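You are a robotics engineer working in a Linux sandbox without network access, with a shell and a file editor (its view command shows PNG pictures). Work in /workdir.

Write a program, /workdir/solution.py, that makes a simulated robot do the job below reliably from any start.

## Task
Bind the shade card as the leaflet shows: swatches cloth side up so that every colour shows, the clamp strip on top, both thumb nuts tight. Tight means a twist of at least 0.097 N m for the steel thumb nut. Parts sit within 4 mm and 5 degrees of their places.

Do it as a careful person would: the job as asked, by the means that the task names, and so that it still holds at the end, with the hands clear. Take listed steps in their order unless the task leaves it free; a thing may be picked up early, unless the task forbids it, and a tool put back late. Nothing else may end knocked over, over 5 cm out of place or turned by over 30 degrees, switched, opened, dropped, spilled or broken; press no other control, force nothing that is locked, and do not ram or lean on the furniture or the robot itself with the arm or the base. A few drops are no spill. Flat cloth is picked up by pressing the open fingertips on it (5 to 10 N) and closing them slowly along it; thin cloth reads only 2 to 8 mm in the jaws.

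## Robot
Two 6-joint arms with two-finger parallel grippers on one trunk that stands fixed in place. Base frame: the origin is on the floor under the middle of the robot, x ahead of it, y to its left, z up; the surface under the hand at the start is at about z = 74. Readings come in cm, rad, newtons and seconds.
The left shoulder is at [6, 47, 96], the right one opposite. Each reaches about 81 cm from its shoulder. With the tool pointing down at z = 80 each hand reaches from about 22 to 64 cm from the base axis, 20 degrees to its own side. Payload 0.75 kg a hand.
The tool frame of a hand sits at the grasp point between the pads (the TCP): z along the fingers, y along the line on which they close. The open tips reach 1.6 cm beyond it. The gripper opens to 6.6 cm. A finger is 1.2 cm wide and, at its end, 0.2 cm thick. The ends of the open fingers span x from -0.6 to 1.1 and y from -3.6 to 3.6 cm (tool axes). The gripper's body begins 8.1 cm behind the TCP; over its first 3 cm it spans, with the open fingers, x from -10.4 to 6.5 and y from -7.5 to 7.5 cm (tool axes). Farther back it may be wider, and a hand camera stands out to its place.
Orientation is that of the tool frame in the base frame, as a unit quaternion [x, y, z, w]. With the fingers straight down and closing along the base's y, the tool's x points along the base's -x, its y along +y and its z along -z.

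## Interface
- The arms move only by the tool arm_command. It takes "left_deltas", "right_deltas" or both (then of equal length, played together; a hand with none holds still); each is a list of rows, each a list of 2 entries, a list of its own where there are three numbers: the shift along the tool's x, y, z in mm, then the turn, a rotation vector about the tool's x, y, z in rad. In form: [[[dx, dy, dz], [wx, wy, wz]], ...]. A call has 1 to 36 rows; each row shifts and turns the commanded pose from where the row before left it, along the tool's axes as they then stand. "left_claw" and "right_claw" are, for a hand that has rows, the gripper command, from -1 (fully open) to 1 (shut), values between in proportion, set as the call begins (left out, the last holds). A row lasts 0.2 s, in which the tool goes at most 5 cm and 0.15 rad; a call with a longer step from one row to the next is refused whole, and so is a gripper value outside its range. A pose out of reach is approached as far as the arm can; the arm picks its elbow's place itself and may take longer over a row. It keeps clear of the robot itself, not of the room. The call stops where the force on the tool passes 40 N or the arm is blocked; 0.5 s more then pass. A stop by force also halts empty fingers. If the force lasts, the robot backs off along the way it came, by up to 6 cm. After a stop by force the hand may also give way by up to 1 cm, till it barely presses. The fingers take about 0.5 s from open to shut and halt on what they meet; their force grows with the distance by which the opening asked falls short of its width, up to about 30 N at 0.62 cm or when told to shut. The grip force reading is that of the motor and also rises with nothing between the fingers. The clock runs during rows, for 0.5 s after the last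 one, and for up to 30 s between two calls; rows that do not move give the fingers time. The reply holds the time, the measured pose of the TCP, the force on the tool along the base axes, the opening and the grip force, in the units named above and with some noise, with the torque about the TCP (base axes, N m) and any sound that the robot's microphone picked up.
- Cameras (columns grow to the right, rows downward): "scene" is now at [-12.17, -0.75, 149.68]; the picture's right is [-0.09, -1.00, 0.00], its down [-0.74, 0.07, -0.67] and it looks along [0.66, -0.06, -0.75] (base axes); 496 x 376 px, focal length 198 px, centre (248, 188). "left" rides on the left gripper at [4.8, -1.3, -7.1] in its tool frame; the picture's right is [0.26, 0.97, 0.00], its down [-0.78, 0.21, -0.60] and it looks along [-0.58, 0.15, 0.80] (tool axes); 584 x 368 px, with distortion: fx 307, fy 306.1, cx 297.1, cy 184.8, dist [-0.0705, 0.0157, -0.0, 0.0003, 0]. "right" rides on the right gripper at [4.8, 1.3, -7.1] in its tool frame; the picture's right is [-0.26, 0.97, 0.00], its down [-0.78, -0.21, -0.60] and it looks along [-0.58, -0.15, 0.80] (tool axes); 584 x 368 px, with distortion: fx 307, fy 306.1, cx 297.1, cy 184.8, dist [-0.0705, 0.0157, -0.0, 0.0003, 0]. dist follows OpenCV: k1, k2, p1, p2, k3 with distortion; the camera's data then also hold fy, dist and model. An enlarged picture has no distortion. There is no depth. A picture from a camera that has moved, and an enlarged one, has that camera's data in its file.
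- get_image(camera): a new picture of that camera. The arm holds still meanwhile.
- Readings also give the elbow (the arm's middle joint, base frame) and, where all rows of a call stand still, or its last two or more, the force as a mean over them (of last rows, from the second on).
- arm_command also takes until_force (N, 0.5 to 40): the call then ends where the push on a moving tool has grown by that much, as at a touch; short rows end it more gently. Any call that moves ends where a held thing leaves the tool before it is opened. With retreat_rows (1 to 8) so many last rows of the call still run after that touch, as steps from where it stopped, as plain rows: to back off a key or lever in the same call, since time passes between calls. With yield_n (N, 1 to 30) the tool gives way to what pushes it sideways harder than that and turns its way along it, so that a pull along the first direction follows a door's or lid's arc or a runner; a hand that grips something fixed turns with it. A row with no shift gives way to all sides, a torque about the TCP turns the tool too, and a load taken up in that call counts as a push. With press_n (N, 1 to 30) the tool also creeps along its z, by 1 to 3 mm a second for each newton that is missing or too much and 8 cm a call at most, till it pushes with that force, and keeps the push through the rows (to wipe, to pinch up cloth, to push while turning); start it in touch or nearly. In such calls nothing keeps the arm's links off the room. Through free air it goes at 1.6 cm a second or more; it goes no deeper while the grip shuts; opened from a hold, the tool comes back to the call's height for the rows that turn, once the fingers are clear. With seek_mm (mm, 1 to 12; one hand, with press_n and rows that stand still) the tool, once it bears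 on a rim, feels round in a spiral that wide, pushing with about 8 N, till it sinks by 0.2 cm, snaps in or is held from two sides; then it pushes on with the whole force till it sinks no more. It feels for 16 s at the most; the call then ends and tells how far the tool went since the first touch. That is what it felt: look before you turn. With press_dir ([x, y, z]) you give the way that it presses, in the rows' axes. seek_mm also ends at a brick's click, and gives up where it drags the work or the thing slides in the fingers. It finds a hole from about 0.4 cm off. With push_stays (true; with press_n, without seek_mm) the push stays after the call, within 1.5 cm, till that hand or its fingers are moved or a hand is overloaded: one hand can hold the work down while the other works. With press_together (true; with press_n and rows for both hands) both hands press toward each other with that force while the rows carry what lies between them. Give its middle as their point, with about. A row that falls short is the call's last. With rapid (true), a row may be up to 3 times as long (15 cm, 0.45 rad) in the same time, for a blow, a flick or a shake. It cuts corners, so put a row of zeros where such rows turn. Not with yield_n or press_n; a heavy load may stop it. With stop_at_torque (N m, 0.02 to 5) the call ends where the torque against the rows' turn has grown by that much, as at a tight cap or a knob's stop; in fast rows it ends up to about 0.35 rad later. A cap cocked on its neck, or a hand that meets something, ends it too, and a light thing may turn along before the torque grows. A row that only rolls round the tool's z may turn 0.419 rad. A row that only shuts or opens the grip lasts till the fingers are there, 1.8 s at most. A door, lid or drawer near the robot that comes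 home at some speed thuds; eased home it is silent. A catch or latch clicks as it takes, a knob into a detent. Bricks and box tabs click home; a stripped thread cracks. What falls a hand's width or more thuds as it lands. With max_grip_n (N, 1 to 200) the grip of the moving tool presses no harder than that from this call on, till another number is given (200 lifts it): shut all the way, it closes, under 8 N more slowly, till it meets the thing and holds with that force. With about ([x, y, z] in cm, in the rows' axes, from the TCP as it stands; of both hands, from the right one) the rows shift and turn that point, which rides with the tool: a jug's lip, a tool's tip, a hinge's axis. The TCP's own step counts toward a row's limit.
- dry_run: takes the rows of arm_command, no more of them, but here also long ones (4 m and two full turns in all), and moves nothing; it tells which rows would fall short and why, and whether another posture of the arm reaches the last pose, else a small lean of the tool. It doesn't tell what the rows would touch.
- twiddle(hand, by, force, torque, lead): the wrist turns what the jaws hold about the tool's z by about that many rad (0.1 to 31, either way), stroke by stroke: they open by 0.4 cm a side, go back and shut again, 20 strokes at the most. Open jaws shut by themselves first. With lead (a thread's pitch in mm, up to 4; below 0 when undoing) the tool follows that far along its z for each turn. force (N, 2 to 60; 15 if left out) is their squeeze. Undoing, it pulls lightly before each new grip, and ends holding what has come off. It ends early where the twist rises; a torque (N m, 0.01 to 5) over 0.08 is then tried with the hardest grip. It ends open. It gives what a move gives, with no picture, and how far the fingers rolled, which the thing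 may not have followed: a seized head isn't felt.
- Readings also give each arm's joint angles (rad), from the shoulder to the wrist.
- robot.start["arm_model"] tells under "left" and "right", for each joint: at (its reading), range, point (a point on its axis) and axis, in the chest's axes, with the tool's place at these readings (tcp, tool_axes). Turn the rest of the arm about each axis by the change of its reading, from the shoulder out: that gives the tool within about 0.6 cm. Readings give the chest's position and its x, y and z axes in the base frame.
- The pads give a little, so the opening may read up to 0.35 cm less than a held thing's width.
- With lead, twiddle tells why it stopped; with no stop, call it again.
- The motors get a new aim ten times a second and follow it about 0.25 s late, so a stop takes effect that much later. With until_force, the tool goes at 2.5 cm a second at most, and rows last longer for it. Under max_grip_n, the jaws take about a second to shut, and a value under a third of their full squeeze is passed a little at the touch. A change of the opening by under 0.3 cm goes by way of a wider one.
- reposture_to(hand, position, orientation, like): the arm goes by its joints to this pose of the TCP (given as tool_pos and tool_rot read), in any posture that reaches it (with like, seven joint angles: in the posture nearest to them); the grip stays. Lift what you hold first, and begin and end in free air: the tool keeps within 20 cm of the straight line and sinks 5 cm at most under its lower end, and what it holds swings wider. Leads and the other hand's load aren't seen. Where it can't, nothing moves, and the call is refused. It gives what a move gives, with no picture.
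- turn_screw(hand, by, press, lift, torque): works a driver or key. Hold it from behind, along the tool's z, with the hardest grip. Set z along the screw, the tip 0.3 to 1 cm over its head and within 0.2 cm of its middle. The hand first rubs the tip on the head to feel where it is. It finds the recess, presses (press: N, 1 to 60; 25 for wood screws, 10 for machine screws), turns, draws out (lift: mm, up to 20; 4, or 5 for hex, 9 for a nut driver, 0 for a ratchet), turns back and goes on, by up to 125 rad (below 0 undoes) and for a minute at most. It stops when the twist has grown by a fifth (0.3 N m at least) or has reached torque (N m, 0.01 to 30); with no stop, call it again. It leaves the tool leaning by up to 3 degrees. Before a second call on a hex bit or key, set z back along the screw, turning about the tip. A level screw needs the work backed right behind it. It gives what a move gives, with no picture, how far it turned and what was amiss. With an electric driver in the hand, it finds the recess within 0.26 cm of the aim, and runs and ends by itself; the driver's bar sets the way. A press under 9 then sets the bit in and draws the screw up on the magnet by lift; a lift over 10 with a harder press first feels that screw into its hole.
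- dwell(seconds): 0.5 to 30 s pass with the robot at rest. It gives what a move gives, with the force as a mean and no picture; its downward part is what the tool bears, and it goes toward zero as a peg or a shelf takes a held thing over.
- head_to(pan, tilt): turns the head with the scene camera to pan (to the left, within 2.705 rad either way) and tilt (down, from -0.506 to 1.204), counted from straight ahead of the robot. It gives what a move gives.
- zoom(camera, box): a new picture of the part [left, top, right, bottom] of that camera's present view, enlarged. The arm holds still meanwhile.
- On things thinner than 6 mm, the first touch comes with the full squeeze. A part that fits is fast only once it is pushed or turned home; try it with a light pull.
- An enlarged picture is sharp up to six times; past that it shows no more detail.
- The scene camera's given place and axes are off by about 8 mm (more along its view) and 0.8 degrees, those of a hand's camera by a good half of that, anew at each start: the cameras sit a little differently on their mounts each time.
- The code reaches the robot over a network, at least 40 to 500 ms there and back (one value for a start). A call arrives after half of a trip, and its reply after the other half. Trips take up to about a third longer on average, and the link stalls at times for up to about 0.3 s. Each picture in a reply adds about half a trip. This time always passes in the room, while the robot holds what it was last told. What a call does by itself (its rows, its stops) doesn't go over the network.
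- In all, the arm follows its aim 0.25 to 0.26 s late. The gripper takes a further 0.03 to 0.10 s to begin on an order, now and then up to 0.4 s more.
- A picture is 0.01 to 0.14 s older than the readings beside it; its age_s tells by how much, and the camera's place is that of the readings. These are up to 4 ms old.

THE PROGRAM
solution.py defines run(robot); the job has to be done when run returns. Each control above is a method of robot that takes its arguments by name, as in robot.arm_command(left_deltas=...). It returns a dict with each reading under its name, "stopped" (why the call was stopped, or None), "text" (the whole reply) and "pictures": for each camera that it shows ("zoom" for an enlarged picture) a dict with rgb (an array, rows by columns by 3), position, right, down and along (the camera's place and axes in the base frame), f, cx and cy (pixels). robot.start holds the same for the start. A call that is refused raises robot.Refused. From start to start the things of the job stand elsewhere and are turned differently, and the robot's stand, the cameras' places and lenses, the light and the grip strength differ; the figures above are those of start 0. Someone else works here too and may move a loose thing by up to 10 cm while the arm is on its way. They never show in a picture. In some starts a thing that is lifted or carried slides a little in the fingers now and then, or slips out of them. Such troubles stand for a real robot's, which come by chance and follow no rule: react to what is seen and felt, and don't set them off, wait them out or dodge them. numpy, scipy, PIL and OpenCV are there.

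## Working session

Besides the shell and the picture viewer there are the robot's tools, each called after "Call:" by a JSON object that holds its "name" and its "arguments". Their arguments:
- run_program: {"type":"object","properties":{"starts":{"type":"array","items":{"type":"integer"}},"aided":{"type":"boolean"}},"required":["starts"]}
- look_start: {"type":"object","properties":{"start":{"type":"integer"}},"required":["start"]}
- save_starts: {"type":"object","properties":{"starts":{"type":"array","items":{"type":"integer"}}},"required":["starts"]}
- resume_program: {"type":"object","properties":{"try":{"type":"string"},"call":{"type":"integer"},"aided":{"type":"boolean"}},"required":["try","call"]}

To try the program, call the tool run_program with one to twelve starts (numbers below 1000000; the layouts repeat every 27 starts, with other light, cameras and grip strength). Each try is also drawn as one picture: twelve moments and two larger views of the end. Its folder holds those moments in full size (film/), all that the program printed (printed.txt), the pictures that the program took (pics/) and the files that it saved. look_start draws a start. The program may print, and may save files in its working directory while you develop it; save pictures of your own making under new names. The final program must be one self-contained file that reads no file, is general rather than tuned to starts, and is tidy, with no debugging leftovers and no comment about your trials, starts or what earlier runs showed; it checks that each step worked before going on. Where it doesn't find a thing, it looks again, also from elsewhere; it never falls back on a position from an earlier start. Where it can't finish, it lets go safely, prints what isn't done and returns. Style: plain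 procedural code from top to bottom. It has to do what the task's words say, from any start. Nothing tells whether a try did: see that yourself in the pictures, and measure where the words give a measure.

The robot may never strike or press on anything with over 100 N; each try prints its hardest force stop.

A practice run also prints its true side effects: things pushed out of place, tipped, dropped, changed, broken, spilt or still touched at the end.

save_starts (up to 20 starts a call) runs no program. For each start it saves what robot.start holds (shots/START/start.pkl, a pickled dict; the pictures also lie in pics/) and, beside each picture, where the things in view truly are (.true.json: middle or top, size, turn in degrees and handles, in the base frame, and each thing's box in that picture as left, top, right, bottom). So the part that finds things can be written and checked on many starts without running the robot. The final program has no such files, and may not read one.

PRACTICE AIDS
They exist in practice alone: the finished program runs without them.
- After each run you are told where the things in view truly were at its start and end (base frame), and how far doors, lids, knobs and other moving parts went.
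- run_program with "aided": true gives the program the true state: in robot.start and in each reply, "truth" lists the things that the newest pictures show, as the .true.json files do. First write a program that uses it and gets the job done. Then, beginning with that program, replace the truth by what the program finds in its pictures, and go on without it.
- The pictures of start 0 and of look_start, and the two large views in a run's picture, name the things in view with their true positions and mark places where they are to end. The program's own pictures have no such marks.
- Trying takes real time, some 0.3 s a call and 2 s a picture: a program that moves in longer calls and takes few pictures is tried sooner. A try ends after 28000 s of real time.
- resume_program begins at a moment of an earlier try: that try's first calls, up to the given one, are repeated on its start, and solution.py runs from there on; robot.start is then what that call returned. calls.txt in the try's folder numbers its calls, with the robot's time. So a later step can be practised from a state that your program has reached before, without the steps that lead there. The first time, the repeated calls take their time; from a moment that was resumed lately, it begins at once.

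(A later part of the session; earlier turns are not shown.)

```bash
cd /workdir && cat src/p1* src/p2*
```

```text
"""Bind a shade card: five swatches, the clamp strip and two thumb nuts go onto the posts of the base.

Lengths are in cm and angles in rad. A pose is a 4 x 4 matrix in the robot's base frame.
The frame of a card or of the base lies on its top face, midway between its two holes or posts,
with x toward the head end and z up. The frame of a nut lies in its middle, with z along its bore.
"""
import cv2
import numpy as np
from scipy.spatial.transform import Rotation

inv = np.linalg.inv
norm = np.linalg.norm
DEG = np.pi / 180

# ---------------------------------------------------------------- the parts

ORDER = ("blue", "red", "green", "yellow", "grey", "strip")
NUTS = ("first nut", "second nut")
LENGTH = {"blue": 19.0, "red": 16.2, "green": 13.4, "yellow": 10.6, "grey": 7.8, "strip": 2.8, "base": 22.6}
THICK = {"blue": 0.3, "red": 0.3, "green": 0.3, "yellow": 0.3, "grey": 0.3, "strip": 0.5, "base": 1.2}
CARD_HALF, CARD_HEAD = 2.9, 1.4
BASE_HALF, BASE_HEAD = 4.5, 2.8
BASE_TAIL = BASE_HEAD - LENGTH["base"]
HOLE_Y, HOLE_R = 2.0, 0.33
POST_HEIGHT, SHANK, POST_R, CHAMFER = 3.1, 1.9, 0.25, 0.115
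NUT_R, NUT_FACE, NUT_BORE, NUT_HEIGHT = 0.75, 0.745, 0.28, 1.4
TWIST = 0.18  # N m; tight is 0.097, and the rest allows for the wrist's coarse sense of torque
TABLE_Z = 74.0
BOARD_Z = TABLE_Z + 1.2
REST_Z = BOARD_Z + 1.2
BOARD_BOX = (-16.0, 16.0, -44.0, 44.0)
PEGS = ((-5, -36, 1.4), (-11, -36, 1.4))  # the tops of the board's two pegs, in its frame
ROOM = (18, 90, -60, 60)  # the part of the table that is looked over
CLUTTER_Z = TABLE_Z + 8  # the height allowed for things that do not belong to the job

# Hues as (log red/green, log blue/green) in a white-balanced picture: middle and spread.
HUE = {"blue": ((-0.14, 0.36), (0.13, 0.18)), "red": ((0.78, 0.12), (0.28, 0.15)),
       "green": ((-0.22, -0.42), (0.12, 0.15)), "yellow": ((0.25, -1.05), (0.15, 0.35)),
       "grey": ((0.0, 0.03), (0.08, 0.09)), "strip": ((0.52, -0.50), (0.19, 0.24)),
       "base": ((0.02, 0.01), (0.10, 0.11)), "board": ((-0.27, -0.19), (0.14, 0.10)),
       "mat": ((-0.28, 0.29), (0.14, 0.13)), "wood": ((0.25, -0.38), (0.15, 0.22)),
       "steel": ((0.0, 0.0), (0.13, 0.12))}

# ---------------------------------------------------------------- the robot

HANDS = ("left", "right")
SIDE = {"left": -1, "right": 1}
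UPPER_ARM, FOREARM, HAND = np.array([5.955, 0, 30.0]), 30.0, 19.97
JOINT_LOW = np.array([-3.0, -1.75, 0.40, -2.2, 0.22, -3.02])
JOINT_HIGH = np.array([3.0, 1.20, 3.0, 2.2, 2.15, 3.02])
OPEN = 6.6
TIP = 1.6
NUT_OPENING = 2.7
STROKE = 2.85  # the wrist rolls this far to either side of its middle
NUT_IN_HAND = np.array([[1, 0, 0, 0.3], [0, -1, 0, 0], [0, 0, -1, TIP - 0.4], [0, 0, 0, 1]])  # in the middle of the pads
PLATFORM_X, PLATFORM_Z = 16.4, 83.0
LEAN = 28 * DEG  # with the tool leaning this far, the hand camera looks nearly straight down

S = {}  # all that is known in this run: readings, calibration, where the things are


def give_up(reason):
    raise RuntimeError(reason)


# ---------------------------------------------------------------- geometry

def rot_z(a):
    c, s = np.cos(a), np.sin(a)
    return np.array([[c, -s, 0], [s, c, 0], [0, 0, 1.0]])


def rot_y(a):
    c, s = np.cos(a), np.sin(a)
    return np.array([[c, 0, s], [0, 1.0, 0], [-s, 0, c]])


def pose(rotation, position):
    T = np.eye(4)
    T[:3, :3], T[:3, 3] = rotation, position
    return T


def shift(x=0.0, y=0.0, z=0.0):
    return pose(np.eye(3), (x, y, z))


def level(x, y, z, heading):
    return pose(rot_z(heading), (x, y, z))


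def heading_of(T):
    return np.arctan2(T[1, 0], T[0, 0])


def tilt_of(T):
    return np.arccos(np.clip(T[2, 2], -1, 1))


def wrap(angle):
    return (angle + np.pi) % (2 * np.pi) - np.pi


def from_vector(v):
    """Pose from a shift and a rotation vector."""
    return pose(cv2.Rodrigues(np.array(v[3:], float))[0], v[:3])


def to_vector(T):
    return np.concatenate([T[:3, 3], Rotation.from_matrix(T[:3, :3]).as_rotvec()])


def apply(T, points):
    return np.asarray(points, float) @ T[:3, :3].T + T[:3, 3]


def between(A, B, part):
    return A @ from_vector(to_vector(inv(A) @ B) * part)


def leaning(lean):
    """Tool pose at the origin: fingers down and leaning toward +x, closing along y, camera on the +x side."""
    return pose(rot_y(np.pi - lean) @ rot_z(np.pi), (0, 0, 0))


def box_of(name):
    """Outline of a card or of the base in its own frame: x from, x to, y from, y to."""
    half, head = (BASE_HALF, BASE_HEAD) if name == "base" else (CARD_HALF, CARD_HEAD)
    return head - LENGTH[name], head, -half, half


def corners(box, z=0.0):
    x0, x1, y0, y1 = box
    return np.array([(x0, y0, z), (x1, y0, z), (x1, y1, z), (x0, y1, z)])


def square(half):
    return -half, half, -half, half


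def grown(box, by):
    return box[0] - by, box[1] + by, box[2] - by, box[3] + by


def inside(T, box, points):
    """Which points lie over a box that is given in the frame T."""
    x, y, _ = np.moveaxis(apply(inv(T), points), -1, 0)
    return (x > box[0]) & (x < box[1]) & (y > box[2]) & (y < box[3])


def middle_of(name, T):
    return apply(T, corners(box_of(name))).mean(0)


def post_top(base, side):
    return base @ shift(0, side * HOLE_Y, POST_HEIGHT)


def stack_height():
    return sum(THICK[name] for name in S["stack"])
# ---------------------------------------------------------------- arm model

def forward(hand, q):
    s = SIDE[hand]
    R = rot_z(s * q[0]) @ rot_y(q[1])
    p = S["shoulder"][hand] + R @ UPPER_ARM
    R = R @ rot_y(q[2])
    p = p + R[:, 2] * FOREARM
    R = R @ rot_z(s * q[3]) @ rot_y(q[4]) @ rot_z(s * q[5])
    return pose(R, p + R[:, 2] * HAND)


def inverse(hand, T):
    """Joint angles, elbow up; a pose out of reach gives a stretched elbow."""
    s = SIDE[hand]
    wrist = T[:3, 3] - HAND * T[:3, 2] - S["shoulder"][hand]
    upper, kink = norm(UPPER_ARM), np.arctan2(UPPER_ARM[0], UPPER_ARM[2])
    swing = np.arctan2(wrist[1], wrist[0])
    bend = np.arccos(np.clip((wrist @ wrist - upper ** 2 - FOREARM ** 2) / (2 * upper * FOREARM), -1, 1))
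    pitch = (np.arctan2(norm(wrist[:2]), wrist[2])
             - np.arctan2(FOREARM * np.sin(bend), upper + FOREARM * np.cos(bend)))
    M = (rot_z(swing) @ rot_y(pitch + bend)).T @ T[:3, :3]
    return np.array([s * swing, pitch - kink, bend + kink, s * np.arctan2(M[1, 2], M[0, 2]),
                     np.arccos(np.clip(M[2, 2], -1, 1)), s * np.arctan2(M[2, 1], -M[2, 0])])


def motor_angles(hand, T):
    """What the motors read when the tool truly is at T."""
    return wrap(inverse(hand, T) - S["error"][hand][:6])


def true_pose(hand, q):
    return forward(hand, q + S["error"][hand][:6])


def joint_room(hand, path):
    """For each pose of a path, how near a joint has come to its limit so far; below zero is out of reach."""
    q = np.array([motor_angles(hand, T) for T in path])
    room = np.minimum(q - JOINT_LOW, JOINT_HIGH - q).min(1)
    room[1:][abs(np.diff(q, axis=0)).max(1) > 2] = -1
    return np.minimum.accumulate(room)


def read_angles(hand):
    reading = S["reading"]
    rotation = Rotation.from_quat(reading[hand + "_tool_rot"]).as_matrix()
    return inverse(hand, pose(rotation, reading[hand + "_tool_pos"]))


def tool(hand):
    return true_pose(hand, read_angles(hand))


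def opening(hand):
    return S["reading"][hand + "_grip_width"]


def lead(q, way):
    """How far a command has to lead the joints against their sag and, going that way, their friction."""
    elbow, pitch = 30.6 * np.sin(q[1] + 0.196), q[1] + q[2]
    s, c = np.sin(pitch), np.cos(pitch)
    sag = np.array([0, -0.57 * elbow - 14.4 * s,
                    -6.6 * s - 3.75 * (s * np.cos(q[4]) + c * np.cos(q[3]) * np.sin(q[4])),
                    8.0 * s * np.sin(q[3]) * np.sin(q[4]),
                    -4.1 * (c * np.sin(q[4]) + s * np.cos(q[3]) * np.cos(q[4])), 0])
    friction = np.array([2.4, 6.8 + 0.51 * abs(sag[1]), 6.4, 2.4, 3.6, 2.5])
    return (sag + way * friction) / 1000


# ---------------------------------------------------------------- moving

def call(control, **arguments):
    reply = getattr(S["robot"], control)(**arguments)
    if "time" in reply:
        S["reading"] = reply
    return reply


def send(hand, commands, width=None, **options):
    """Play commanded tool poses, one a row. Returns why the arm stopped, or None."""
    rows, last = [], S["command"][hand]
    for T in commands:
        step = to_vector(inv(last) @ T)
        count = int(max(norm(step[:3]) / 4.9, norm(step[3:]) / (0.149 if norm(step[:5]) > 1e-9 else 0.41))) + 1
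        rows += [between(last, T, (i + 1) / count) for i in range(count)]
        last = T
    if width is not None:
        options[hand + "_claw"] = float(np.clip(1 - 2 * width / OPEN, -1, 1))
    for first in range(0, len(rows), 36):
        deltas = []
        for T in rows[first:first + 36]:
            step = to_vector(inv(S["command"][hand]) @ T)
            deltas.append([(10 * step[:3]).round(7).tolist(), step[3:].round(8).tolist()])
            S["command"][hand] = T
        stopped = call("arm_command", **{hand + "_deltas": deltas}, **options)["stopped"]
        if stopped:
            S["command"][hand] = forward(hand, read_angles(hand))
            S["adrift"].add(hand)
            return stopped
    return None


def follow(hand, path, rest=2, **options):
    """Take the tool through true poses, leading each joint by its sag and friction."""
    commands, last, way = [], read_angles(hand), np.zeros(6)
    for T in path:
        q = motor_angles(hand, T)
        moving = abs(q - last) > (0.0007, 0.001, 0.0012, 0.002, 0.002, 0.003)
        way, last = np.where(moving, np.sign(q - last), way), np.where(moving, q, last)
        commands.append(forward(hand, q + lead(q, way) + S["trim"][hand]))
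    commands += commands[-1:] * rest + [forward(hand, q + lead(q, 0) + S["trim"][hand])]
    return send(hand, commands, **options)


def straight(A, B, step):
    v = to_vector(inv(A) @ B)
    count = int(max(norm(v[:3]) / step, norm(v[3:]) / min(0.12, 0.1 * step))) + 1
    return [between(A, B, (i + 1) / count) for i in range(count)]


def glide(hand, *poses, step=1.5, **options):
    """Go in straight lines through the poses, by at most step cm a row."""
    path = [tool(hand)]
    for T in poses:
        path += straight(path[-1], T, step)
    return follow(hand, path[1:], **options)


def settle(hand, T, within=0.08, tries=4):
    """Bring the tool to T in free air, learning how much the commands are off."""
    for _ in range(tries):
        if norm((tool(hand)[:3, 3] - T[:3, 3]) * (1, 1, 0.5)) < within or glide(hand, T, step=0.8):
            return
        S["trim"][hand] += 0.3 * np.clip(motor_angles(hand, T) - read_angles(hand), -0.01, 0.01)


def grip(hand, width, force=200):
    """Set the fingers' opening; 0 shuts them with the given force. Returns the opening that they reach."""
    send(hand, [S["command"][hand]] * (5 if width == 0 else 3), width=width, max_grip_n=force)
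    return opening(hand)


def reposture(hand, T):
    """Go to T by the joints, after which the commanded pose is known exactly."""
    q = motor_angles(hand, T)
    command = forward(hand, q)
    call("reposture_to", hand=hand, position=command[:3, 3].tolist(),
         orientation=Rotation.from_matrix(command[:3, :3]).as_quat().tolist(), like=np.insert(q, 2, 0).tolist())
    S["command"][hand], S["trim"][hand] = command, np.zeros(6)
    S["adrift"].discard(hand)


def parked(hand):
    """A pose beside the work, out of the scene camera's way."""
    return level(30, -42 * SIDE[hand], TABLE_Z + 21, -SIDE[hand] * 20 * DEG) @ leaning(0)


def backed_off(T, distance):
    """The tool pose T, drawn back along the hand camera's line of sight."""
    return T @ shift(0.47 * distance, 0, -0.88 * distance)


# ---------------------------------------------------------------- keeping clear

def ground(points):
    return np.where(inside(S["things"]["board"], BOARD_BOX, points), BOARD_Z, TABLE_Z)


def obstacles(ignore=()):
    """What stands on the table, as frames with a box whose top lies at the frame's origin."""
    boxes = [(shift(z=PLATFORM_Z), (-50, PLATFORM_X, -70, 70))]
    for name, T in S["things"].items():
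        if name == "board":
            boxes += [(T, BOARD_BOX)] + [(T @ shift(*peg), square(POST_R)) for peg in PEGS]
        elif name == "base":
            boxes += [(T, box_of(name)), (T @ shift(z=stack_height()), box_of("grey"))]
            boxes += [(post_top(T, side), square(NUT_R)) for side in (-1, 1) if name not in ignore]
        elif name in NUTS and name not in ignore:
            boxes.append((shift(*T[:2, 3], T[2, 3] + NUT_R), square(NUT_R)))
        elif name not in ignore:
            boxes.append((T, box_of(name)))
    return boxes + S["rests"]


def skyline(points, margin, ignore=()):
    """The height of the highest thing within margin of each point."""
    cell = np.clip(points[..., :2] - ROOM[::2], 0, np.subtract(S["clutter"].shape[::-1], 1)).round().astype(int)
    height = np.where(S["clutter"][cell[..., 1], cell[..., 0]], CLUTTER_Z, TABLE_Z)
    for T, box in obstacles(ignore):
        under = points * (1, 1, 0) + (0, 0, T[2, 3])
        height = np.maximum(height, T[2, 3] * inside(T, grown(box, margin), under))
    return height


def hand_points(width):
    """Points on the fingers, at that opening, and points on the gripper's body, in the tool's frame."""
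    fingers = [(x, side * (width / 2 + out), TIP - up) for up in (0, 0.5, 1, 1.6, 2.4, 3.5, 5, 7)
               for x in (-0.2 - 0.36 * up, 0.3, 0.82 + 0.2 * up) for out in (0, 0.2 + 0.45 * up) for side in (-1, 1)]
    body = [(x, y, -8.1) for x in (-10.4, -6, -2, 2, 6.5) for y in (-7.5, -3.7, 0, 3.7, 7.5)]
    return np.array(fingers), np.array(body + [(0, -10, -12), (0, 10, -12)])


def tightness(T, width, ignore):
    """0 where the hand has plenty of room at T, up to 1 where it barely fits; far more where it does not fit."""
    fingers, body = (apply(T, points) for points in hand_points(width))
    if (body[:, 2] - skyline(body, 1.5)).min() < 0.8:
        return 100
    return sum(cost * np.clip((skyline(fingers, margin, ignore) - fingers[:, 2]).max() / 0.2, 0, 1)
               for margin, cost in ((0.9, 0.15), (0.6, 0.25), (0.3, 0.6), (0.05, 3)))


def choose(options, width, ignore):
    """The best of some options (cost, hand, tool pose, ...) that the arm can reach and that has room, or None."""
    best = (20, None)
    for option in sorted(options, key=lambda option: option[0]):
        cost, hand, T = option[:3]
        if cost >= best[0]:
            break
        room = joint_room(hand, [shift(z=5) @ T, T @ shift(z=-3.5), T])[-1]
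        if room > 0:
            best = min(best, (cost + max(0.12 - room, 0) + tightness(T, width, ignore), option), key=lambda b: b[0])
    return best[1]


def overhead(poses, points):
    """The poses raised to one height, which leaves 3 cm under some points of the tool's frame all the way."""
    placed = np.array([apply(T, points) for T in poses])
    height = (skyline(placed, 2) - placed[..., 2] + np.array(poses)[:, 2, 3:]).max() + 3
    return [shift(z=max(height - T[2, 3], 0)) @ T for T in poses]


def travel(hand, T, load=(), **options):
    """Go to T over all that stands between. A load, given by points in the tool's frame, is carried level."""
    points = np.vstack([*hand_points(OPEN), np.reshape(load, (-1, 3))])
    if hand in S["adrift"]:
        glide(hand, shift(z=2) @ overhead([tool(hand)], points)[0], rest=0)
        reposture(hand, tool(hand))
    across = overhead([tool(hand)] + straight(tool(hand), T, 2.2), points)
    if not len(load) or joint_room(hand, across)[-1] < 0:
        first, last = read_angles(hand), motor_angles(hand, T)
        count = int((abs(last - first) / (0.05, 0.05, 0.07, 0.11, 0.11, 0.12)).max()) + 2
        across = overhead([true_pose(hand, q) for q in np.linspace(first, last, count)], points)
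    return follow(hand, straight(tool(hand), across[0], 1.5) + across + straight(across[-1], T, 1.5), **options)


def park(hand):
    if norm(tool(hand)[:3, 3] - parked(hand)[:3, 3]) > 6:
        travel(hand, parked(hand), rest=0)


def use(hand):
    """Make way for one hand by parking the other."""
    park("left" if hand == "right" else "right")


def outward(hand, point):
    return np.arctan2(*(point[:2] - S["shoulder"][hand][:2])[::-1])


def nearest_hand(point):
    return min(HANDS, key=lambda hand: norm(point[:2] - S["shoulder"][hand][:2]))


def hover(hand, point, distance):
    """Bring the hand camera over a point, or as near to that as the arm reaches."""
    use(hand)
    spin = level(0, 0, 0, -SIDE[hand] * np.sign(read_angles(hand)[5]) * 30 * DEG)
    for back in range(0, 30, 2):
        for lean in (28, 36, 20, 10, 0):
            T = level(*point, outward(hand, point)) @ shift(-back) @ leaning(lean * DEG) @ spin @ shift(z=-TIP)
            if joint_room(hand, [backed_off(T, distance)])[0] > 0.08:
                return travel(hand, backed_off(T, distance), width=OPEN)
    return "out of reach"
```

```bash
cd /workdir && cat src/p3*
```

```text
# ---------------------------------------------------------------- cameras

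def stated_mount(hand):
    s = SIDE[hand]
    axes = [[-s * 0.2563, -0.7756, -0.5768], [0.9666, -s * 0.2056, -s * 0.153], [0, -0.5967, 0.8025]]
    return pose(Rotation.from_matrix(axes).as_matrix(), (4.8, s * 1.277, -7.14))


def camera_pose(camera, stated, error):
    """True pose of a camera, from its stated pose (scene) or its arm's motor angles (hands)."""
    if camera == "scene":
        return stated @ from_vector(error[:6])
    skew = shift(z=TIP) @ from_vector([0, 0, 0, *error[6:]]) @ shift(z=-TIP)
    return forward(camera, stated + error[:6]) @ skew @ S["mount"][camera]


def prepare(picture, camera):
    picture = dict(picture, camera=camera)
    axes = np.array([picture["right"], picture["down"], picture["along"]]).T
    picture["stated"] = pose(Rotation.from_matrix(axes).as_matrix(), picture["position"])
    picture["soft"] = cv2.GaussianBlur(picture["rgb"].astype(np.float32), (0, 0), 0.8)
    if camera != "scene":
        picture["stated"] = inverse(camera, picture["stated"] @ inv(stated_mount(camera)))
        picture["opening"] = opening(camera)
    return place_camera(picture)


def place_camera(picture):
    """Give a picture its true camera pose, and mark what the fingers hide in it."""
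    camera = picture["camera"]
    picture["pose"] = camera_pose(camera, picture["stated"], S["error"][camera])
    picture["free"] = np.ones(picture["rgb"].shape[:2], np.float32)
    if camera != "scene":
        picture["tool"] = true_pose(camera, picture["stated"])
        for side in (-1, 1):
            finger = np.array([(0.81, 0, TIP), (0.81, 0.2, TIP), (-0.18, 0, TIP), (-3.7, 1, -8), (-3.7, 6, -8),
                               (1.95, 2.7, -4), (1.95, 0.5, -4)])
            hide(picture, apply(picture["tool"], (finger + (0, picture["opening"] / 2, 0)) * (1, side, 1)))
    picture["free"][:3] = picture["free"][-3:] = picture["free"][:, :3] = picture["free"][:, -3:] = 0
    return picture


def hide(picture, points):
    outline = cv2.convexHull(np.clip(pixels(picture, points), -5000, 5000).round().astype(np.int32))
    cv2.fillConvexPoly(picture["free"], outline, 0)
    cv2.polylines(picture["free"], [outline], True, 0, 7)


def project(picture, points):
    """Pixels of points that are given in the camera's frame."""
    ray = points[..., :2] / np.maximum(points[..., 2:], 0.5)
    if picture.get("dist") is not None:
        r2 = np.minimum((ray ** 2).sum(-1, keepdims=True), 2)
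        ray = ray * (1 + picture["dist"][0] * r2 + picture["dist"][1] * r2 ** 2)
    return ray * (picture["f"], picture.get("fy", picture["f"])) + (picture["cx"] - 0.5, picture["cy"] - 0.5)


def pixels(picture, points):
    return project(picture, apply(inv(picture["pose"]), points))


def sample(image, at):
    at = np.asarray(at, np.float32)
    if at.ndim == 2:
        return sample(image, at[None])[0]
    return cv2.remap(image, at[..., 0], at[..., 1], cv2.INTER_LINEAR)


def photo(camera, points=None):
    """A new picture; with points, one enlarged so far that it just shows them."""
    if points is None:
        return prepare(call("get_image", camera=camera)["pictures"][camera], camera)
    whole = S["whole"][camera]
    if camera != "scene":
        whole["stated"] = read_angles(camera)
    whole["pose"] = camera_pose(camera, whole["stated"], S["error"][camera])
    at, size = pixels(whole, points), np.array(whole["rgb"].shape[1::-1])
    span = size * np.clip((np.ptp(at, axis=0) / size).max(), 1 / 6, 1)
    first = np.clip((at.min(0) + at.max(0) - span) / 2, 0, size - span)
    box = [int(round(v)) for v in (*first, *(first + span))]
    return prepare(call("zoom", camera=camera, box=box)["pictures"]["zoom"], camera)


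# ---------------------------------------------------------------- finding things roughly, by colour

def top_view(pictures, frame, box, scale):
    """The pictures laid onto the plane z = 0 of a frame: columns run along its x, rows along its y."""
    x, y = np.meshgrid(np.arange(box[0], box[1], 1 / scale), np.arange(box[2], box[3], 1 / scale))
    points = apply(frame, np.dstack([x, y, 0 * x]))
    rgb, seen = np.zeros(x.shape + (3,), np.float32), np.zeros(x.shape, bool)
    for picture in pictures:
        at = pixels(picture, points)
        new = (sample(picture["free"], at) > 0.99) & ~seen
        rgb[new] = (sample(picture["soft"], at)[new] + 8) * S["balance"][picture["camera"]]
        seen |= new
    log = np.log(np.maximum(rgb, 8))
    return {"frame": frame, "x": x, "y": y, "scale": scale, "rgb": rgb, "seen": seen,
            "hue": log[..., ::2] - log[..., 1:2]}


def likeness(view, name):
    middle, spread = HUE[name]
    distance = (((view["hue"] - middle) / spread) ** 2).sum(-1)
    return (view["seen"] / (1 + distance ** 2)).astype(np.float32)


def whiteness(view):
    pale = view["rgb"].min(-1) * (abs(view["hue"]).max(-1) < 0.2)
    white = max(np.percentile(pale, 99.3), 140)
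    return np.clip((pale / white - 0.7) / 0.15, 0, 1).astype(np.float32)


def best_match(view, layers, headings):
    """Best place for a pattern. A layer is a map with its boxes (box, weight); later boxes cover earlier ones."""
    outline = np.vstack([corners(box) for _, boxes in layers for box, _ in boxes])
    middle = (outline.min(0) + outline.max(0)) / 2
    size = int(norm(outline - middle, axis=1).max() * view["scale"]) + 1
    v, u = np.mgrid[-size:size + 1, -size:size + 1] / view["scale"]
    best = (-np.inf, None)
    for heading in headings:
        c, s = np.cos(heading), np.sin(heading)
        x, y, score = c * u + s * v + middle[0], c * v - s * u + middle[1], 0
        for image, boxes in layers:
            kernel, taken = np.zeros(u.shape, np.float32), np.zeros(u.shape, bool)
            for (x0, x1, y0, y1), weight in boxes[::-1]:
                inside = (x >= x0) & (x < x1) & (y >= y0) & (y < y1) & ~taken
                kernel[inside] = weight / max(inside.sum(), 1)
                taken |= inside
            score = score + cv2.filter2D(image, -1, kernel, borderType=cv2.BORDER_CONSTANT)
        at = np.unravel_index(score.argmax(), score.shape)
        if score[at] > best[0]:
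            best = (score[at], view["frame"] @ level(view["x"][at], view["y"][at], 0, heading) @ shift(*-middle))
    return best


def pattern(view, name):
    """Layers that score about 1 on the named thing."""
    box = box_of(name)
    if name == "strip":
        return [(likeness(view, name), [(grown(box, 0.8), -0.7), (box, 1.0)])]
    if name == "base":
        ground = np.maximum.reduce([likeness(view, kind) for kind in ("board", "mat", "wood")])
        return [(likeness(view, name), [(box, 0.6), (grown(box_of("blue"), 0.3), 0.0 if S["stack"] else 0.2)]),
                (ground, [(grown(box, 1.2), 0.4), (box, -0.4)])]
    white = whiteness(view)
    header, cloth = box_of("strip"), (box[0], -CARD_HEAD, box[2], box[3])
    return [(white, [(grown(header, 0.8), -0.3), (header, 0.5)]),
            (likeness(view, name) * (1 - white), [(grown(cloth, 0.8), -0.3), (cloth, 0.5)])]


# ---------------------------------------------------------------- finding things exactly, by their edges

def line_edge(a, b, outward, count, trim=0.08):
    """Rows of point, direction along the edge and direction out of the surface."""
    a, b = np.array(a, float), np.array(b, float)
    points = a + np.linspace(trim, 1 - trim, count)[:, None] * (b - a)
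    return np.hstack([points, np.tile([*(b - a) / norm(b - a), *outward], (count, 1))])


def round_edge(middle, radius, outward, count):
    angle = np.arange(count) * 2 * np.pi / count
    spoke = np.column_stack([np.cos(angle), np.sin(angle), 0 * angle])
    return np.hstack([middle + radius * spoke, np.cross((0, 0, 1), spoke), outward * spoke])


def edges_of(name):
    if name == "board":
        a, b, c, d = corners(BOARD_BOX)
        return np.vstack([line_edge(p, q, p + q, 30) for p, q in ((a, b), (b, c), (c, d), (d, a))])
    tail, head, _, half = box_of(name)
    edges = [line_edge((head, -half, 0), (head, half, 0), (1, 0, 0), 20)]
    if name == "base":
        edges.append(line_edge((tail, -half, 0), (tail, half, 0), (-1, 0, 0), 12))
    else:
        edges.append(line_edge((-head, -half, 0), (-head, half, 0), (-1, 0, 0), 14))
    for side in (-1, 1):
        edges.append(line_edge((head, side * half, 0), (-head, side * half, 0), (0, side, 0), int(5 * head)))
        if name != "strip":
            edges.append(line_edge((-head, side * half, 0), (tail + 1.5, side * half, 0), (0, side, 0),
                                   int(1.5 * LENGTH[name]), 0.03))
    if name not in ("base", "strip"):
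        edges.append(line_edge((tail, -0.5, 0), (tail, half, 0), (-1, 0, 0), 8))
    return np.vstack(edges)


def finger_edges(width):
    edges = []
    for s in (-1, 1):
        y = width / 2
        edges += [line_edge((0.808, s * y, TIP), (-0.179, s * y, TIP), (0, 0, 1), 12, 0.2),
                  line_edge((-0.179, s * y, TIP), (-2.191, s * (y + 0.555), -4), (-1, 0, 0), 25, 0.04),
                  line_edge((0.808, s * (y + 0.2), TIP), (1.526, s * (y + 1.795), -2), (1, s, 0), 25, 0.06)]
    return np.vstack(edges)


def edge_pixels(picture, T, edges):
    """Where edges show, with T their pose in the camera's frame, and their outward normals in the picture."""
    at = project(picture, apply(T, edges[:, :3]))
    along = project(picture, apply(T, edges[:, :3] + 0.01 * edges[:, 3:6])) - at
    out = project(picture, apply(T, edges[:, :3] + 0.01 * edges[:, 6:])) - at
    normal = along[:, ::-1] * (-1, 1) / (norm(along, axis=1, keepdims=True) + 1e-12)
    return at, normal * np.sign((normal * out).sum(1, keepdims=True))


def find_steps(picture, at, normal, reach):
    """Along each normal, the offset in pixels of the first step in colour from the inside, and whether there is one."""
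    offsets = np.arange(-reach - 1.5, reach + 1.51, 0.5)
    grid = at[:, None] + offsets[None, :, None] * normal[:, None]
    colour = sum(sample(picture["soft"], grid + k * (normal[:, ::-1] * (-1, 1))[:, None]) for k in (-1, 0, 1)) / 3
    change = np.tanh(norm(colour - colour[:, :3].mean(1, keepdims=True), axis=2) / 50)
    first = (change[:, 2:] - change[:, :-2]).argmax(1)[:, None]
    slope = norm(colour[:, 2:] - colour[:, :-2], axis=2)
    index = np.arange(slope.shape[1])
    peak = (slope * ((index >= first - 1) & (index <= first + 4))).argmax(1).clip(1, len(index) - 2)
    before, top, after = (slope[np.arange(len(at)), peak + k] for k in (-1, 0, 1))
    offset = offsets[peak + 1] + 0.25 * np.clip((after - before) / np.maximum(2 * top - before - after, 1e-6), -2, 2)
    return offset, (top > 3) & (sample(picture["free"], at + offset[:, None] * normal) > 0.99)


def fit_edges(picture, edges, T, spread, reaches, expected=None):
    """Refine a pose T in the camera's frame; spread tells how far it may lie from the expected one.

    Returns the pose, the share of the visible edge points that agree with it, and its information matrix.
    """
    expected = T if expected is None else expected
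    prior = np.diag(1 / np.square(spread))
    nudges = [from_vector(v) for v in 1e-4 * np.eye(6)]
    for reach in reaches:
        at, normal = edge_pixels(picture, T, edges)
        offset, found = find_steps(picture, at, normal, reach)
        target, visible = at + offset[:, None] * normal, sample(picture["free"], at) > 0.99
        for i in range(5):
            at = project(picture, apply(T, edges[:, :3]))
            miss = ((target - at) * normal).sum(1)
            J = np.column_stack([((project(picture, apply(T @ nudge, edges[:, :3])) - at) * normal).sum(1) / 1e-4
                                 for nudge in nudges])
            weight = found * visible / (1 + (miss / max(0.4, 0.6 * reach / (1 + i))) ** 2)
            information = J.T @ (weight[:, None] * J)
            pull = J.T @ (weight * miss) - prior @ to_vector(inv(expected) @ T)
            T = T @ from_vector(np.linalg.solve(information + prior, pull))
    return T, (found & visible & (abs(miss) < 1)).sum() / max(visible.sum(), 20), information


def refine(picture, edges, T, spread, slack):
    """The pose of a thing whose edges lie within about slack cm of where T puts them."""
    seen = inv(picture["pose"]) @ T
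    reach = max(3, int(slack * picture["f"] / norm(seen[:3, 3])))
    reaches = [reach] + [r for r in (16, 10, 6, 4, 3, 2) if r <= reach]
    seen, agreement, information = fit_edges(picture, edges, seen, spread, reaches)
    return picture["pose"] @ seen, agreement, information


def match_near(picture, name, near, radius, turn):
    scale = 4 if picture["camera"] == "scene" else 6
    view = top_view([picture], near, grown(box_of(name), radius + 1), scale)
    steps = int(turn / (3 * DEG))
    return best_match(view, pattern(view, name), np.arange(-steps, steps + 1) * 3 * DEG)


def locate(picture, name, near, radius, turn, spread):
    """Find a card within radius and turn of a pose. Returns as refine does."""
    score, T = match_near(picture, name, near, radius, turn)
    T, agreement, information = refine(picture, edges_of(name), T, spread, 0.5)
    return T, agreement * (score > 0.2), information


def outline_match(picture, T, groups, radius, scale):
    """Slide a steel shape level, to where the picture's edges run along all groups of its own. Returns score and pose."""
    frame, eye = shift(*apply(T, groups[0][:, :3]).mean(0)), picture["pose"][:3, 3]
    view = top_view([picture], frame, square(radius + 1), scale)
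    soft = cv2.GaussianBlur(np.log(view["rgb"] + 12), (0, 0), 0.8)
    slope = cv2.Sobel(soft, -1, 1, 0, scale=1 / 8) + 1j * cv2.Sobel(soft, -1, 0, 1, scale=1 / 8)
    field = (slope ** 2).sum(2) / ((abs(slope) ** 2).sum(2) + 0.04 ** 2)
    field *= cv2.erode(view["seen"].astype(np.uint8), np.ones((9, 9)))
    scores, size = [], int(1.5 * scale)
    for edges in groups:
        rays = [apply(T, edges[:, :3] + k * edges[:, 3:6]) - eye for k in (0, 0.01)]
        at, on = ((eye + ray * (frame[2, 3] - eye[2]) / ray[:, 2:] - frame[:3, 3]) @ (1, 1j, 0) * scale for ray in rays)
        kernel = np.zeros((2 * size + 1, 2 * size + 1), complex)
        np.add.at(kernel, tuple((part + size + 0.5).astype(int).clip(0, 2 * size) for part in (at.imag, at.real)),
                  -np.exp(2j * np.angle(on - at)) / len(at))
        scores.append(sum(cv2.filter2D(part(field).astype(np.float32), -1, part(kernel).astype(np.float32),
                                       borderType=cv2.BORDER_CONSTANT) for part in (np.real, np.imag)))
    score = (np.min(scores, axis=0) + np.mean(scores, axis=0)) / 2
    score *= (cv2.blur(likeness(view, "steel"), (24, 24)) / 0.3).clip(0.3, 1)
    score *= np.maximum(abs(view["x"]), abs(view["y"])) <= radius
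    at = np.unravel_index(score.argmax(), score.shape)
    return score[at], shift(view["x"][at], view["y"][at]) @ T


# ---------------------------------------------------------------- finding the base

def overhang(poses):
    """For each pose of the base, how far each corner (tail, head, head, tail) lies past the board's front edge."""
    local = inv(S["things"]["board"]) @ np.array(poses)
    return local[:, 0, :3] @ corners(box_of("base")).T + local[:, 0, 3:] - BOARD_BOX[0]


def resting_poses(T):
    """How the base can rest about where T is: on the board, on the table, or tipped over the board's front edge."""
    flat = level(*T[:2, 3], BOARD_Z + THICK["base"], heading_of(T))
    over, edge = overhang([flat])[0], S["things"]["board"] @ shift(BOARD_BOX[0])
    tip = pose(rot_y(np.arcsin((BOARD_Z - TABLE_Z) / min(over.min(), -BASE_HALF))), (0, 0, 0))
    return ([flat] * int(over.mean() > -1.5) + [shift(z=TABLE_Z - BOARD_Z) @ flat] * int(over.max() < 1.5)
            + [edge @ tip @ inv(edge) @ flat] * int(over.mean() < 1.5 and over.max() > -1))


def chroma(picture):
    """The picture without its brightness: the grey base stands out in it, but its lettering and its shadow do not."""
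    log = np.log(picture["soft"] * S["balance"][picture["camera"]] + 25)
    return dict(picture, soft=(200 * (log - log.mean(2, keepdims=True))).astype(np.float32))


def base_outline(picture, T):
    """The edges of the base against the ground: the lower ones on those sides whose wall shows."""
    edges = edges_of("base")
    eye = apply(inv(T), picture["pose"][:3, 3])
    edges[:, 2] = np.where(((eye - edges[:, :3]) * edges[:, 6:]).sum(1) > 0, 0.1 - THICK["base"], -0.1)
    return edges


def match_threads(picture, T, radius):
    """Shift the bare base to where its two bright threads show. Returns their contrast and the pose."""
    view = top_view([picture], T @ shift(z=POST_HEIGHT - 0.5), grown((0, 0, -HOLE_Y, HOLE_Y), radius + 0.5), 12)
    pale = (0.9 * view["rgb"].min(-1)).clip(0, 255).astype(np.uint8)
    bright = cv2.GaussianBlur(np.log((pale + 10.0) / (cv2.medianBlur(pale, 19) + 10.0)).clip(0, 0.7), (0, 0), 2)
    bright *= cv2.erode(view["seen"].astype(np.uint8), np.ones((5, 5)))
    apart = int(24 * HOLE_Y)
    both = np.sqrt(bright[apart:] * bright[:-apart])
    at = np.unravel_index(both.argmax(), both.shape)
    return both[at], T @ shift(view["x"][at], view["y"][at] + HOLE_Y)


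def locate_base(picture, near, radius, turn):
    """The pose of the base, within radius and turn of a pose, and the share of its outline that agrees."""
    found = []
    for T in resting_poses(match_near(picture, "base", near @ shift(z=-0.4), radius, turn)[1]):
        T = match_near(picture, "base", T, 1.5, 4 * DEG)[1]
        if S["stack"]:
            top = shift(z=stack_height())
            card, agreement, _ = locate(picture, S["stack"][-1], T @ top, 2, 7 * DEG, [1, 1, 0.1, 0.005, 0.005, 0.2])
            plain, T = agreement > 0.5, pose(T[:3, :3], (card @ inv(top))[:3, 3])
        else:
            contrast, T = match_threads(picture, T, 2)
            plain = contrast > 0.12
        outline, agreement, _ = refine(chroma(picture), base_outline(picture, T), T, [1, 1, 0.02, 0.001, 0.001, 0.2], 0.7)
        log("base candidate", T, plain, locals().get("contrast"), agreement, to_vector(inv(T) @ outline))  #D
        found.append((pose(outline[:3, :3], T[:3, 3]), plain * agreement - 0.3 * norm((outline - T)[:2, 3])))
    return max(found, key=lambda fit: fit[1])


def locate_tip(picture, top, radius):
    """Slide the top of a post level, to where its flat tip, its chamfer and its flanks show. Returns score and pose."""
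    eye = apply(inv(top), picture["pose"][:3, 3])
    aside = POST_R * np.array([-eye[1], eye[0], 0]) / norm(eye[:2])
    flanks = [line_edge(s * aside - (0, 0, CHAMFER), s * aside - (0, 0, 0.8), s * aside, 8) for s in (-1, 1)]
    groups = [round_edge((0, 0, 0), POST_R - CHAMFER, 1, 40), np.vstack([round_edge((0, 0, -CHAMFER), POST_R, 1, 48)] + flanks)]
    return outline_match(picture, top, groups, radius, 60)


def locate_posts(picture, base, radius):
    """The pose of the base from its posts' tips, whose spacing tells how far away they are; None if they do not show."""
    scores, tops = zip(*(locate_tip(picture, post_top(base, side), radius) for side in (-1, 1)))
    eye, (a, b) = picture["pose"][:3, 3], np.array(tops)[:, :3, 3]
    middle = eye + ((a + b) / 2 - eye) * 2 * HOLE_Y / norm(b - a)
    found = level(*middle, np.arctan2(a[0] - b[0], b[1] - a[1])) @ shift(z=-POST_HEIGHT)
    log("tips", np.array(scores), to_vector(inv(base) @ found))  #D
    agrees = abs(found[2, 3] - base[2, 3]) < 0.8 and abs(heading_of(inv(base) @ found)) < 4 * DEG
    return found if agrees and min(scores) > 0.2 else None


# ---------------------------------------------------------------- calibration

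def fit_mount(picture):
    """Where the hand camera truly sits, from the outline of the fingers. Returns the agreement and the mount."""
    edges, stated = finger_edges(picture["opening"]), inv(stated_mount(picture["camera"]))
    bright = np.log(np.minimum(cv2.GaussianBlur(picture["soft"].max(2), (0, 0), 1.3), 100) + 10)
    moves = np.mgrid[-1:1.01:0.1, -1:1.01:0.1, -1.2:1.21:0.3].reshape(3, -1).T
    at = project(picture, apply(stated, edges[:, :3]) + moves[:, None])
    normal = edge_pixels(picture, stated, edges)[1]
    contrast = (sample(bright, at + 4 * normal) - sample(bright, at - 4 * normal)).clip(-0.6, 0.6).sum(1)
    bare = dict(picture, free=np.ones_like(picture["free"]))
    T, agreement, _ = fit_edges(bare, edges, shift(*moves[contrast.argmax()]) @ stated,
                                [0.5] * 3 + [0.008] * 3, (6, 4, 3, 2), stated)
    return agreement, inv(T)


def note_sighting(picture, landmark, height, T, information):
    """Keep a view of a level thing, whose top lies at that height, for the calibration."""
    spread = inv(information + np.diag([1, 1, 1, 30, 30, 30])) * 0.5 + np.diag([0.03 ** 2] * 3 + [0.002 ** 2] * 3)
    S["landmarks"].setdefault(landmark, np.array([T[0, 3], T[1, 3], heading_of(T)]))
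    S["sightings"].append((picture["camera"], picture["stated"], landmark, height,
                           inv(T) @ picture["pose"], np.linalg.cholesky(inv(spread)).T))


def adjust():
    """Fit the joints' offsets, the cameras' errors and the landmarks to all sightings."""
    spread = {"scene": [0.5, 0.5, 0.9] + [0.01] * 6}
    spread["left"] = spread["right"] = [0.025, 0.025, 0.035, 0.05, 0.04, 0.08, 0.004, 0.004, 0.001]
    values = {**S["error"], **S["landmarks"]}
    ends = np.cumsum([len(v) for v in values.values()])
    index = {key: np.arange(end - len(v), end) for (key, v), end in zip(values.items(), ends)}
    x = np.concatenate(list(values.values()))
    prior = np.zeros(len(x))
    for camera in spread:
        prior[index[camera]] = 1 / np.square(spread[camera])
    for tolerance in (1000, 100, 20, 6, 6):
        A, b = np.diag(prior + 1e-6), -prior * x
        for camera, stated, landmark, height, seen_from, weight in S["sightings"]:
            used = np.concatenate([index[camera], index[landmark]])
            misses = [weight @ to_vector(seen_from @ inv(camera_pose(camera, stated, v[:9]))
                                         @ level(v[9], v[10], height, v[11]))
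                      for v in x[used] + 1e-5 * np.eye(13, 12, -1)]
            J = (np.array(misses[1:]) - misses[0]).T / 1e-5
            trust = 1 / (1 + (norm(misses[0]) / tolerance) ** 2)
            A[np.ix_(used, used)] += trust * J.T @ J
            b[used] -= trust * J.T @ misses[0]
        x = x + np.linalg.solve(A, b)
    for key in values:
        values[key][:] = x[index[key]]


def balance(pictures):
    """Set a camera's white balance by the board, which fills most of the middle of the table."""
    view = top_view(pictures, shift(z=BOARD_Z), (40, 68, -38, 42), 2)
    red, blue = HUE["board"][0] - np.percentile(view["hue"][view["seen"]], 42, axis=0)
    S["balance"][pictures[0]["camera"]] *= np.exp(np.clip([red, 0, blue], -0.15, 0.15))
```

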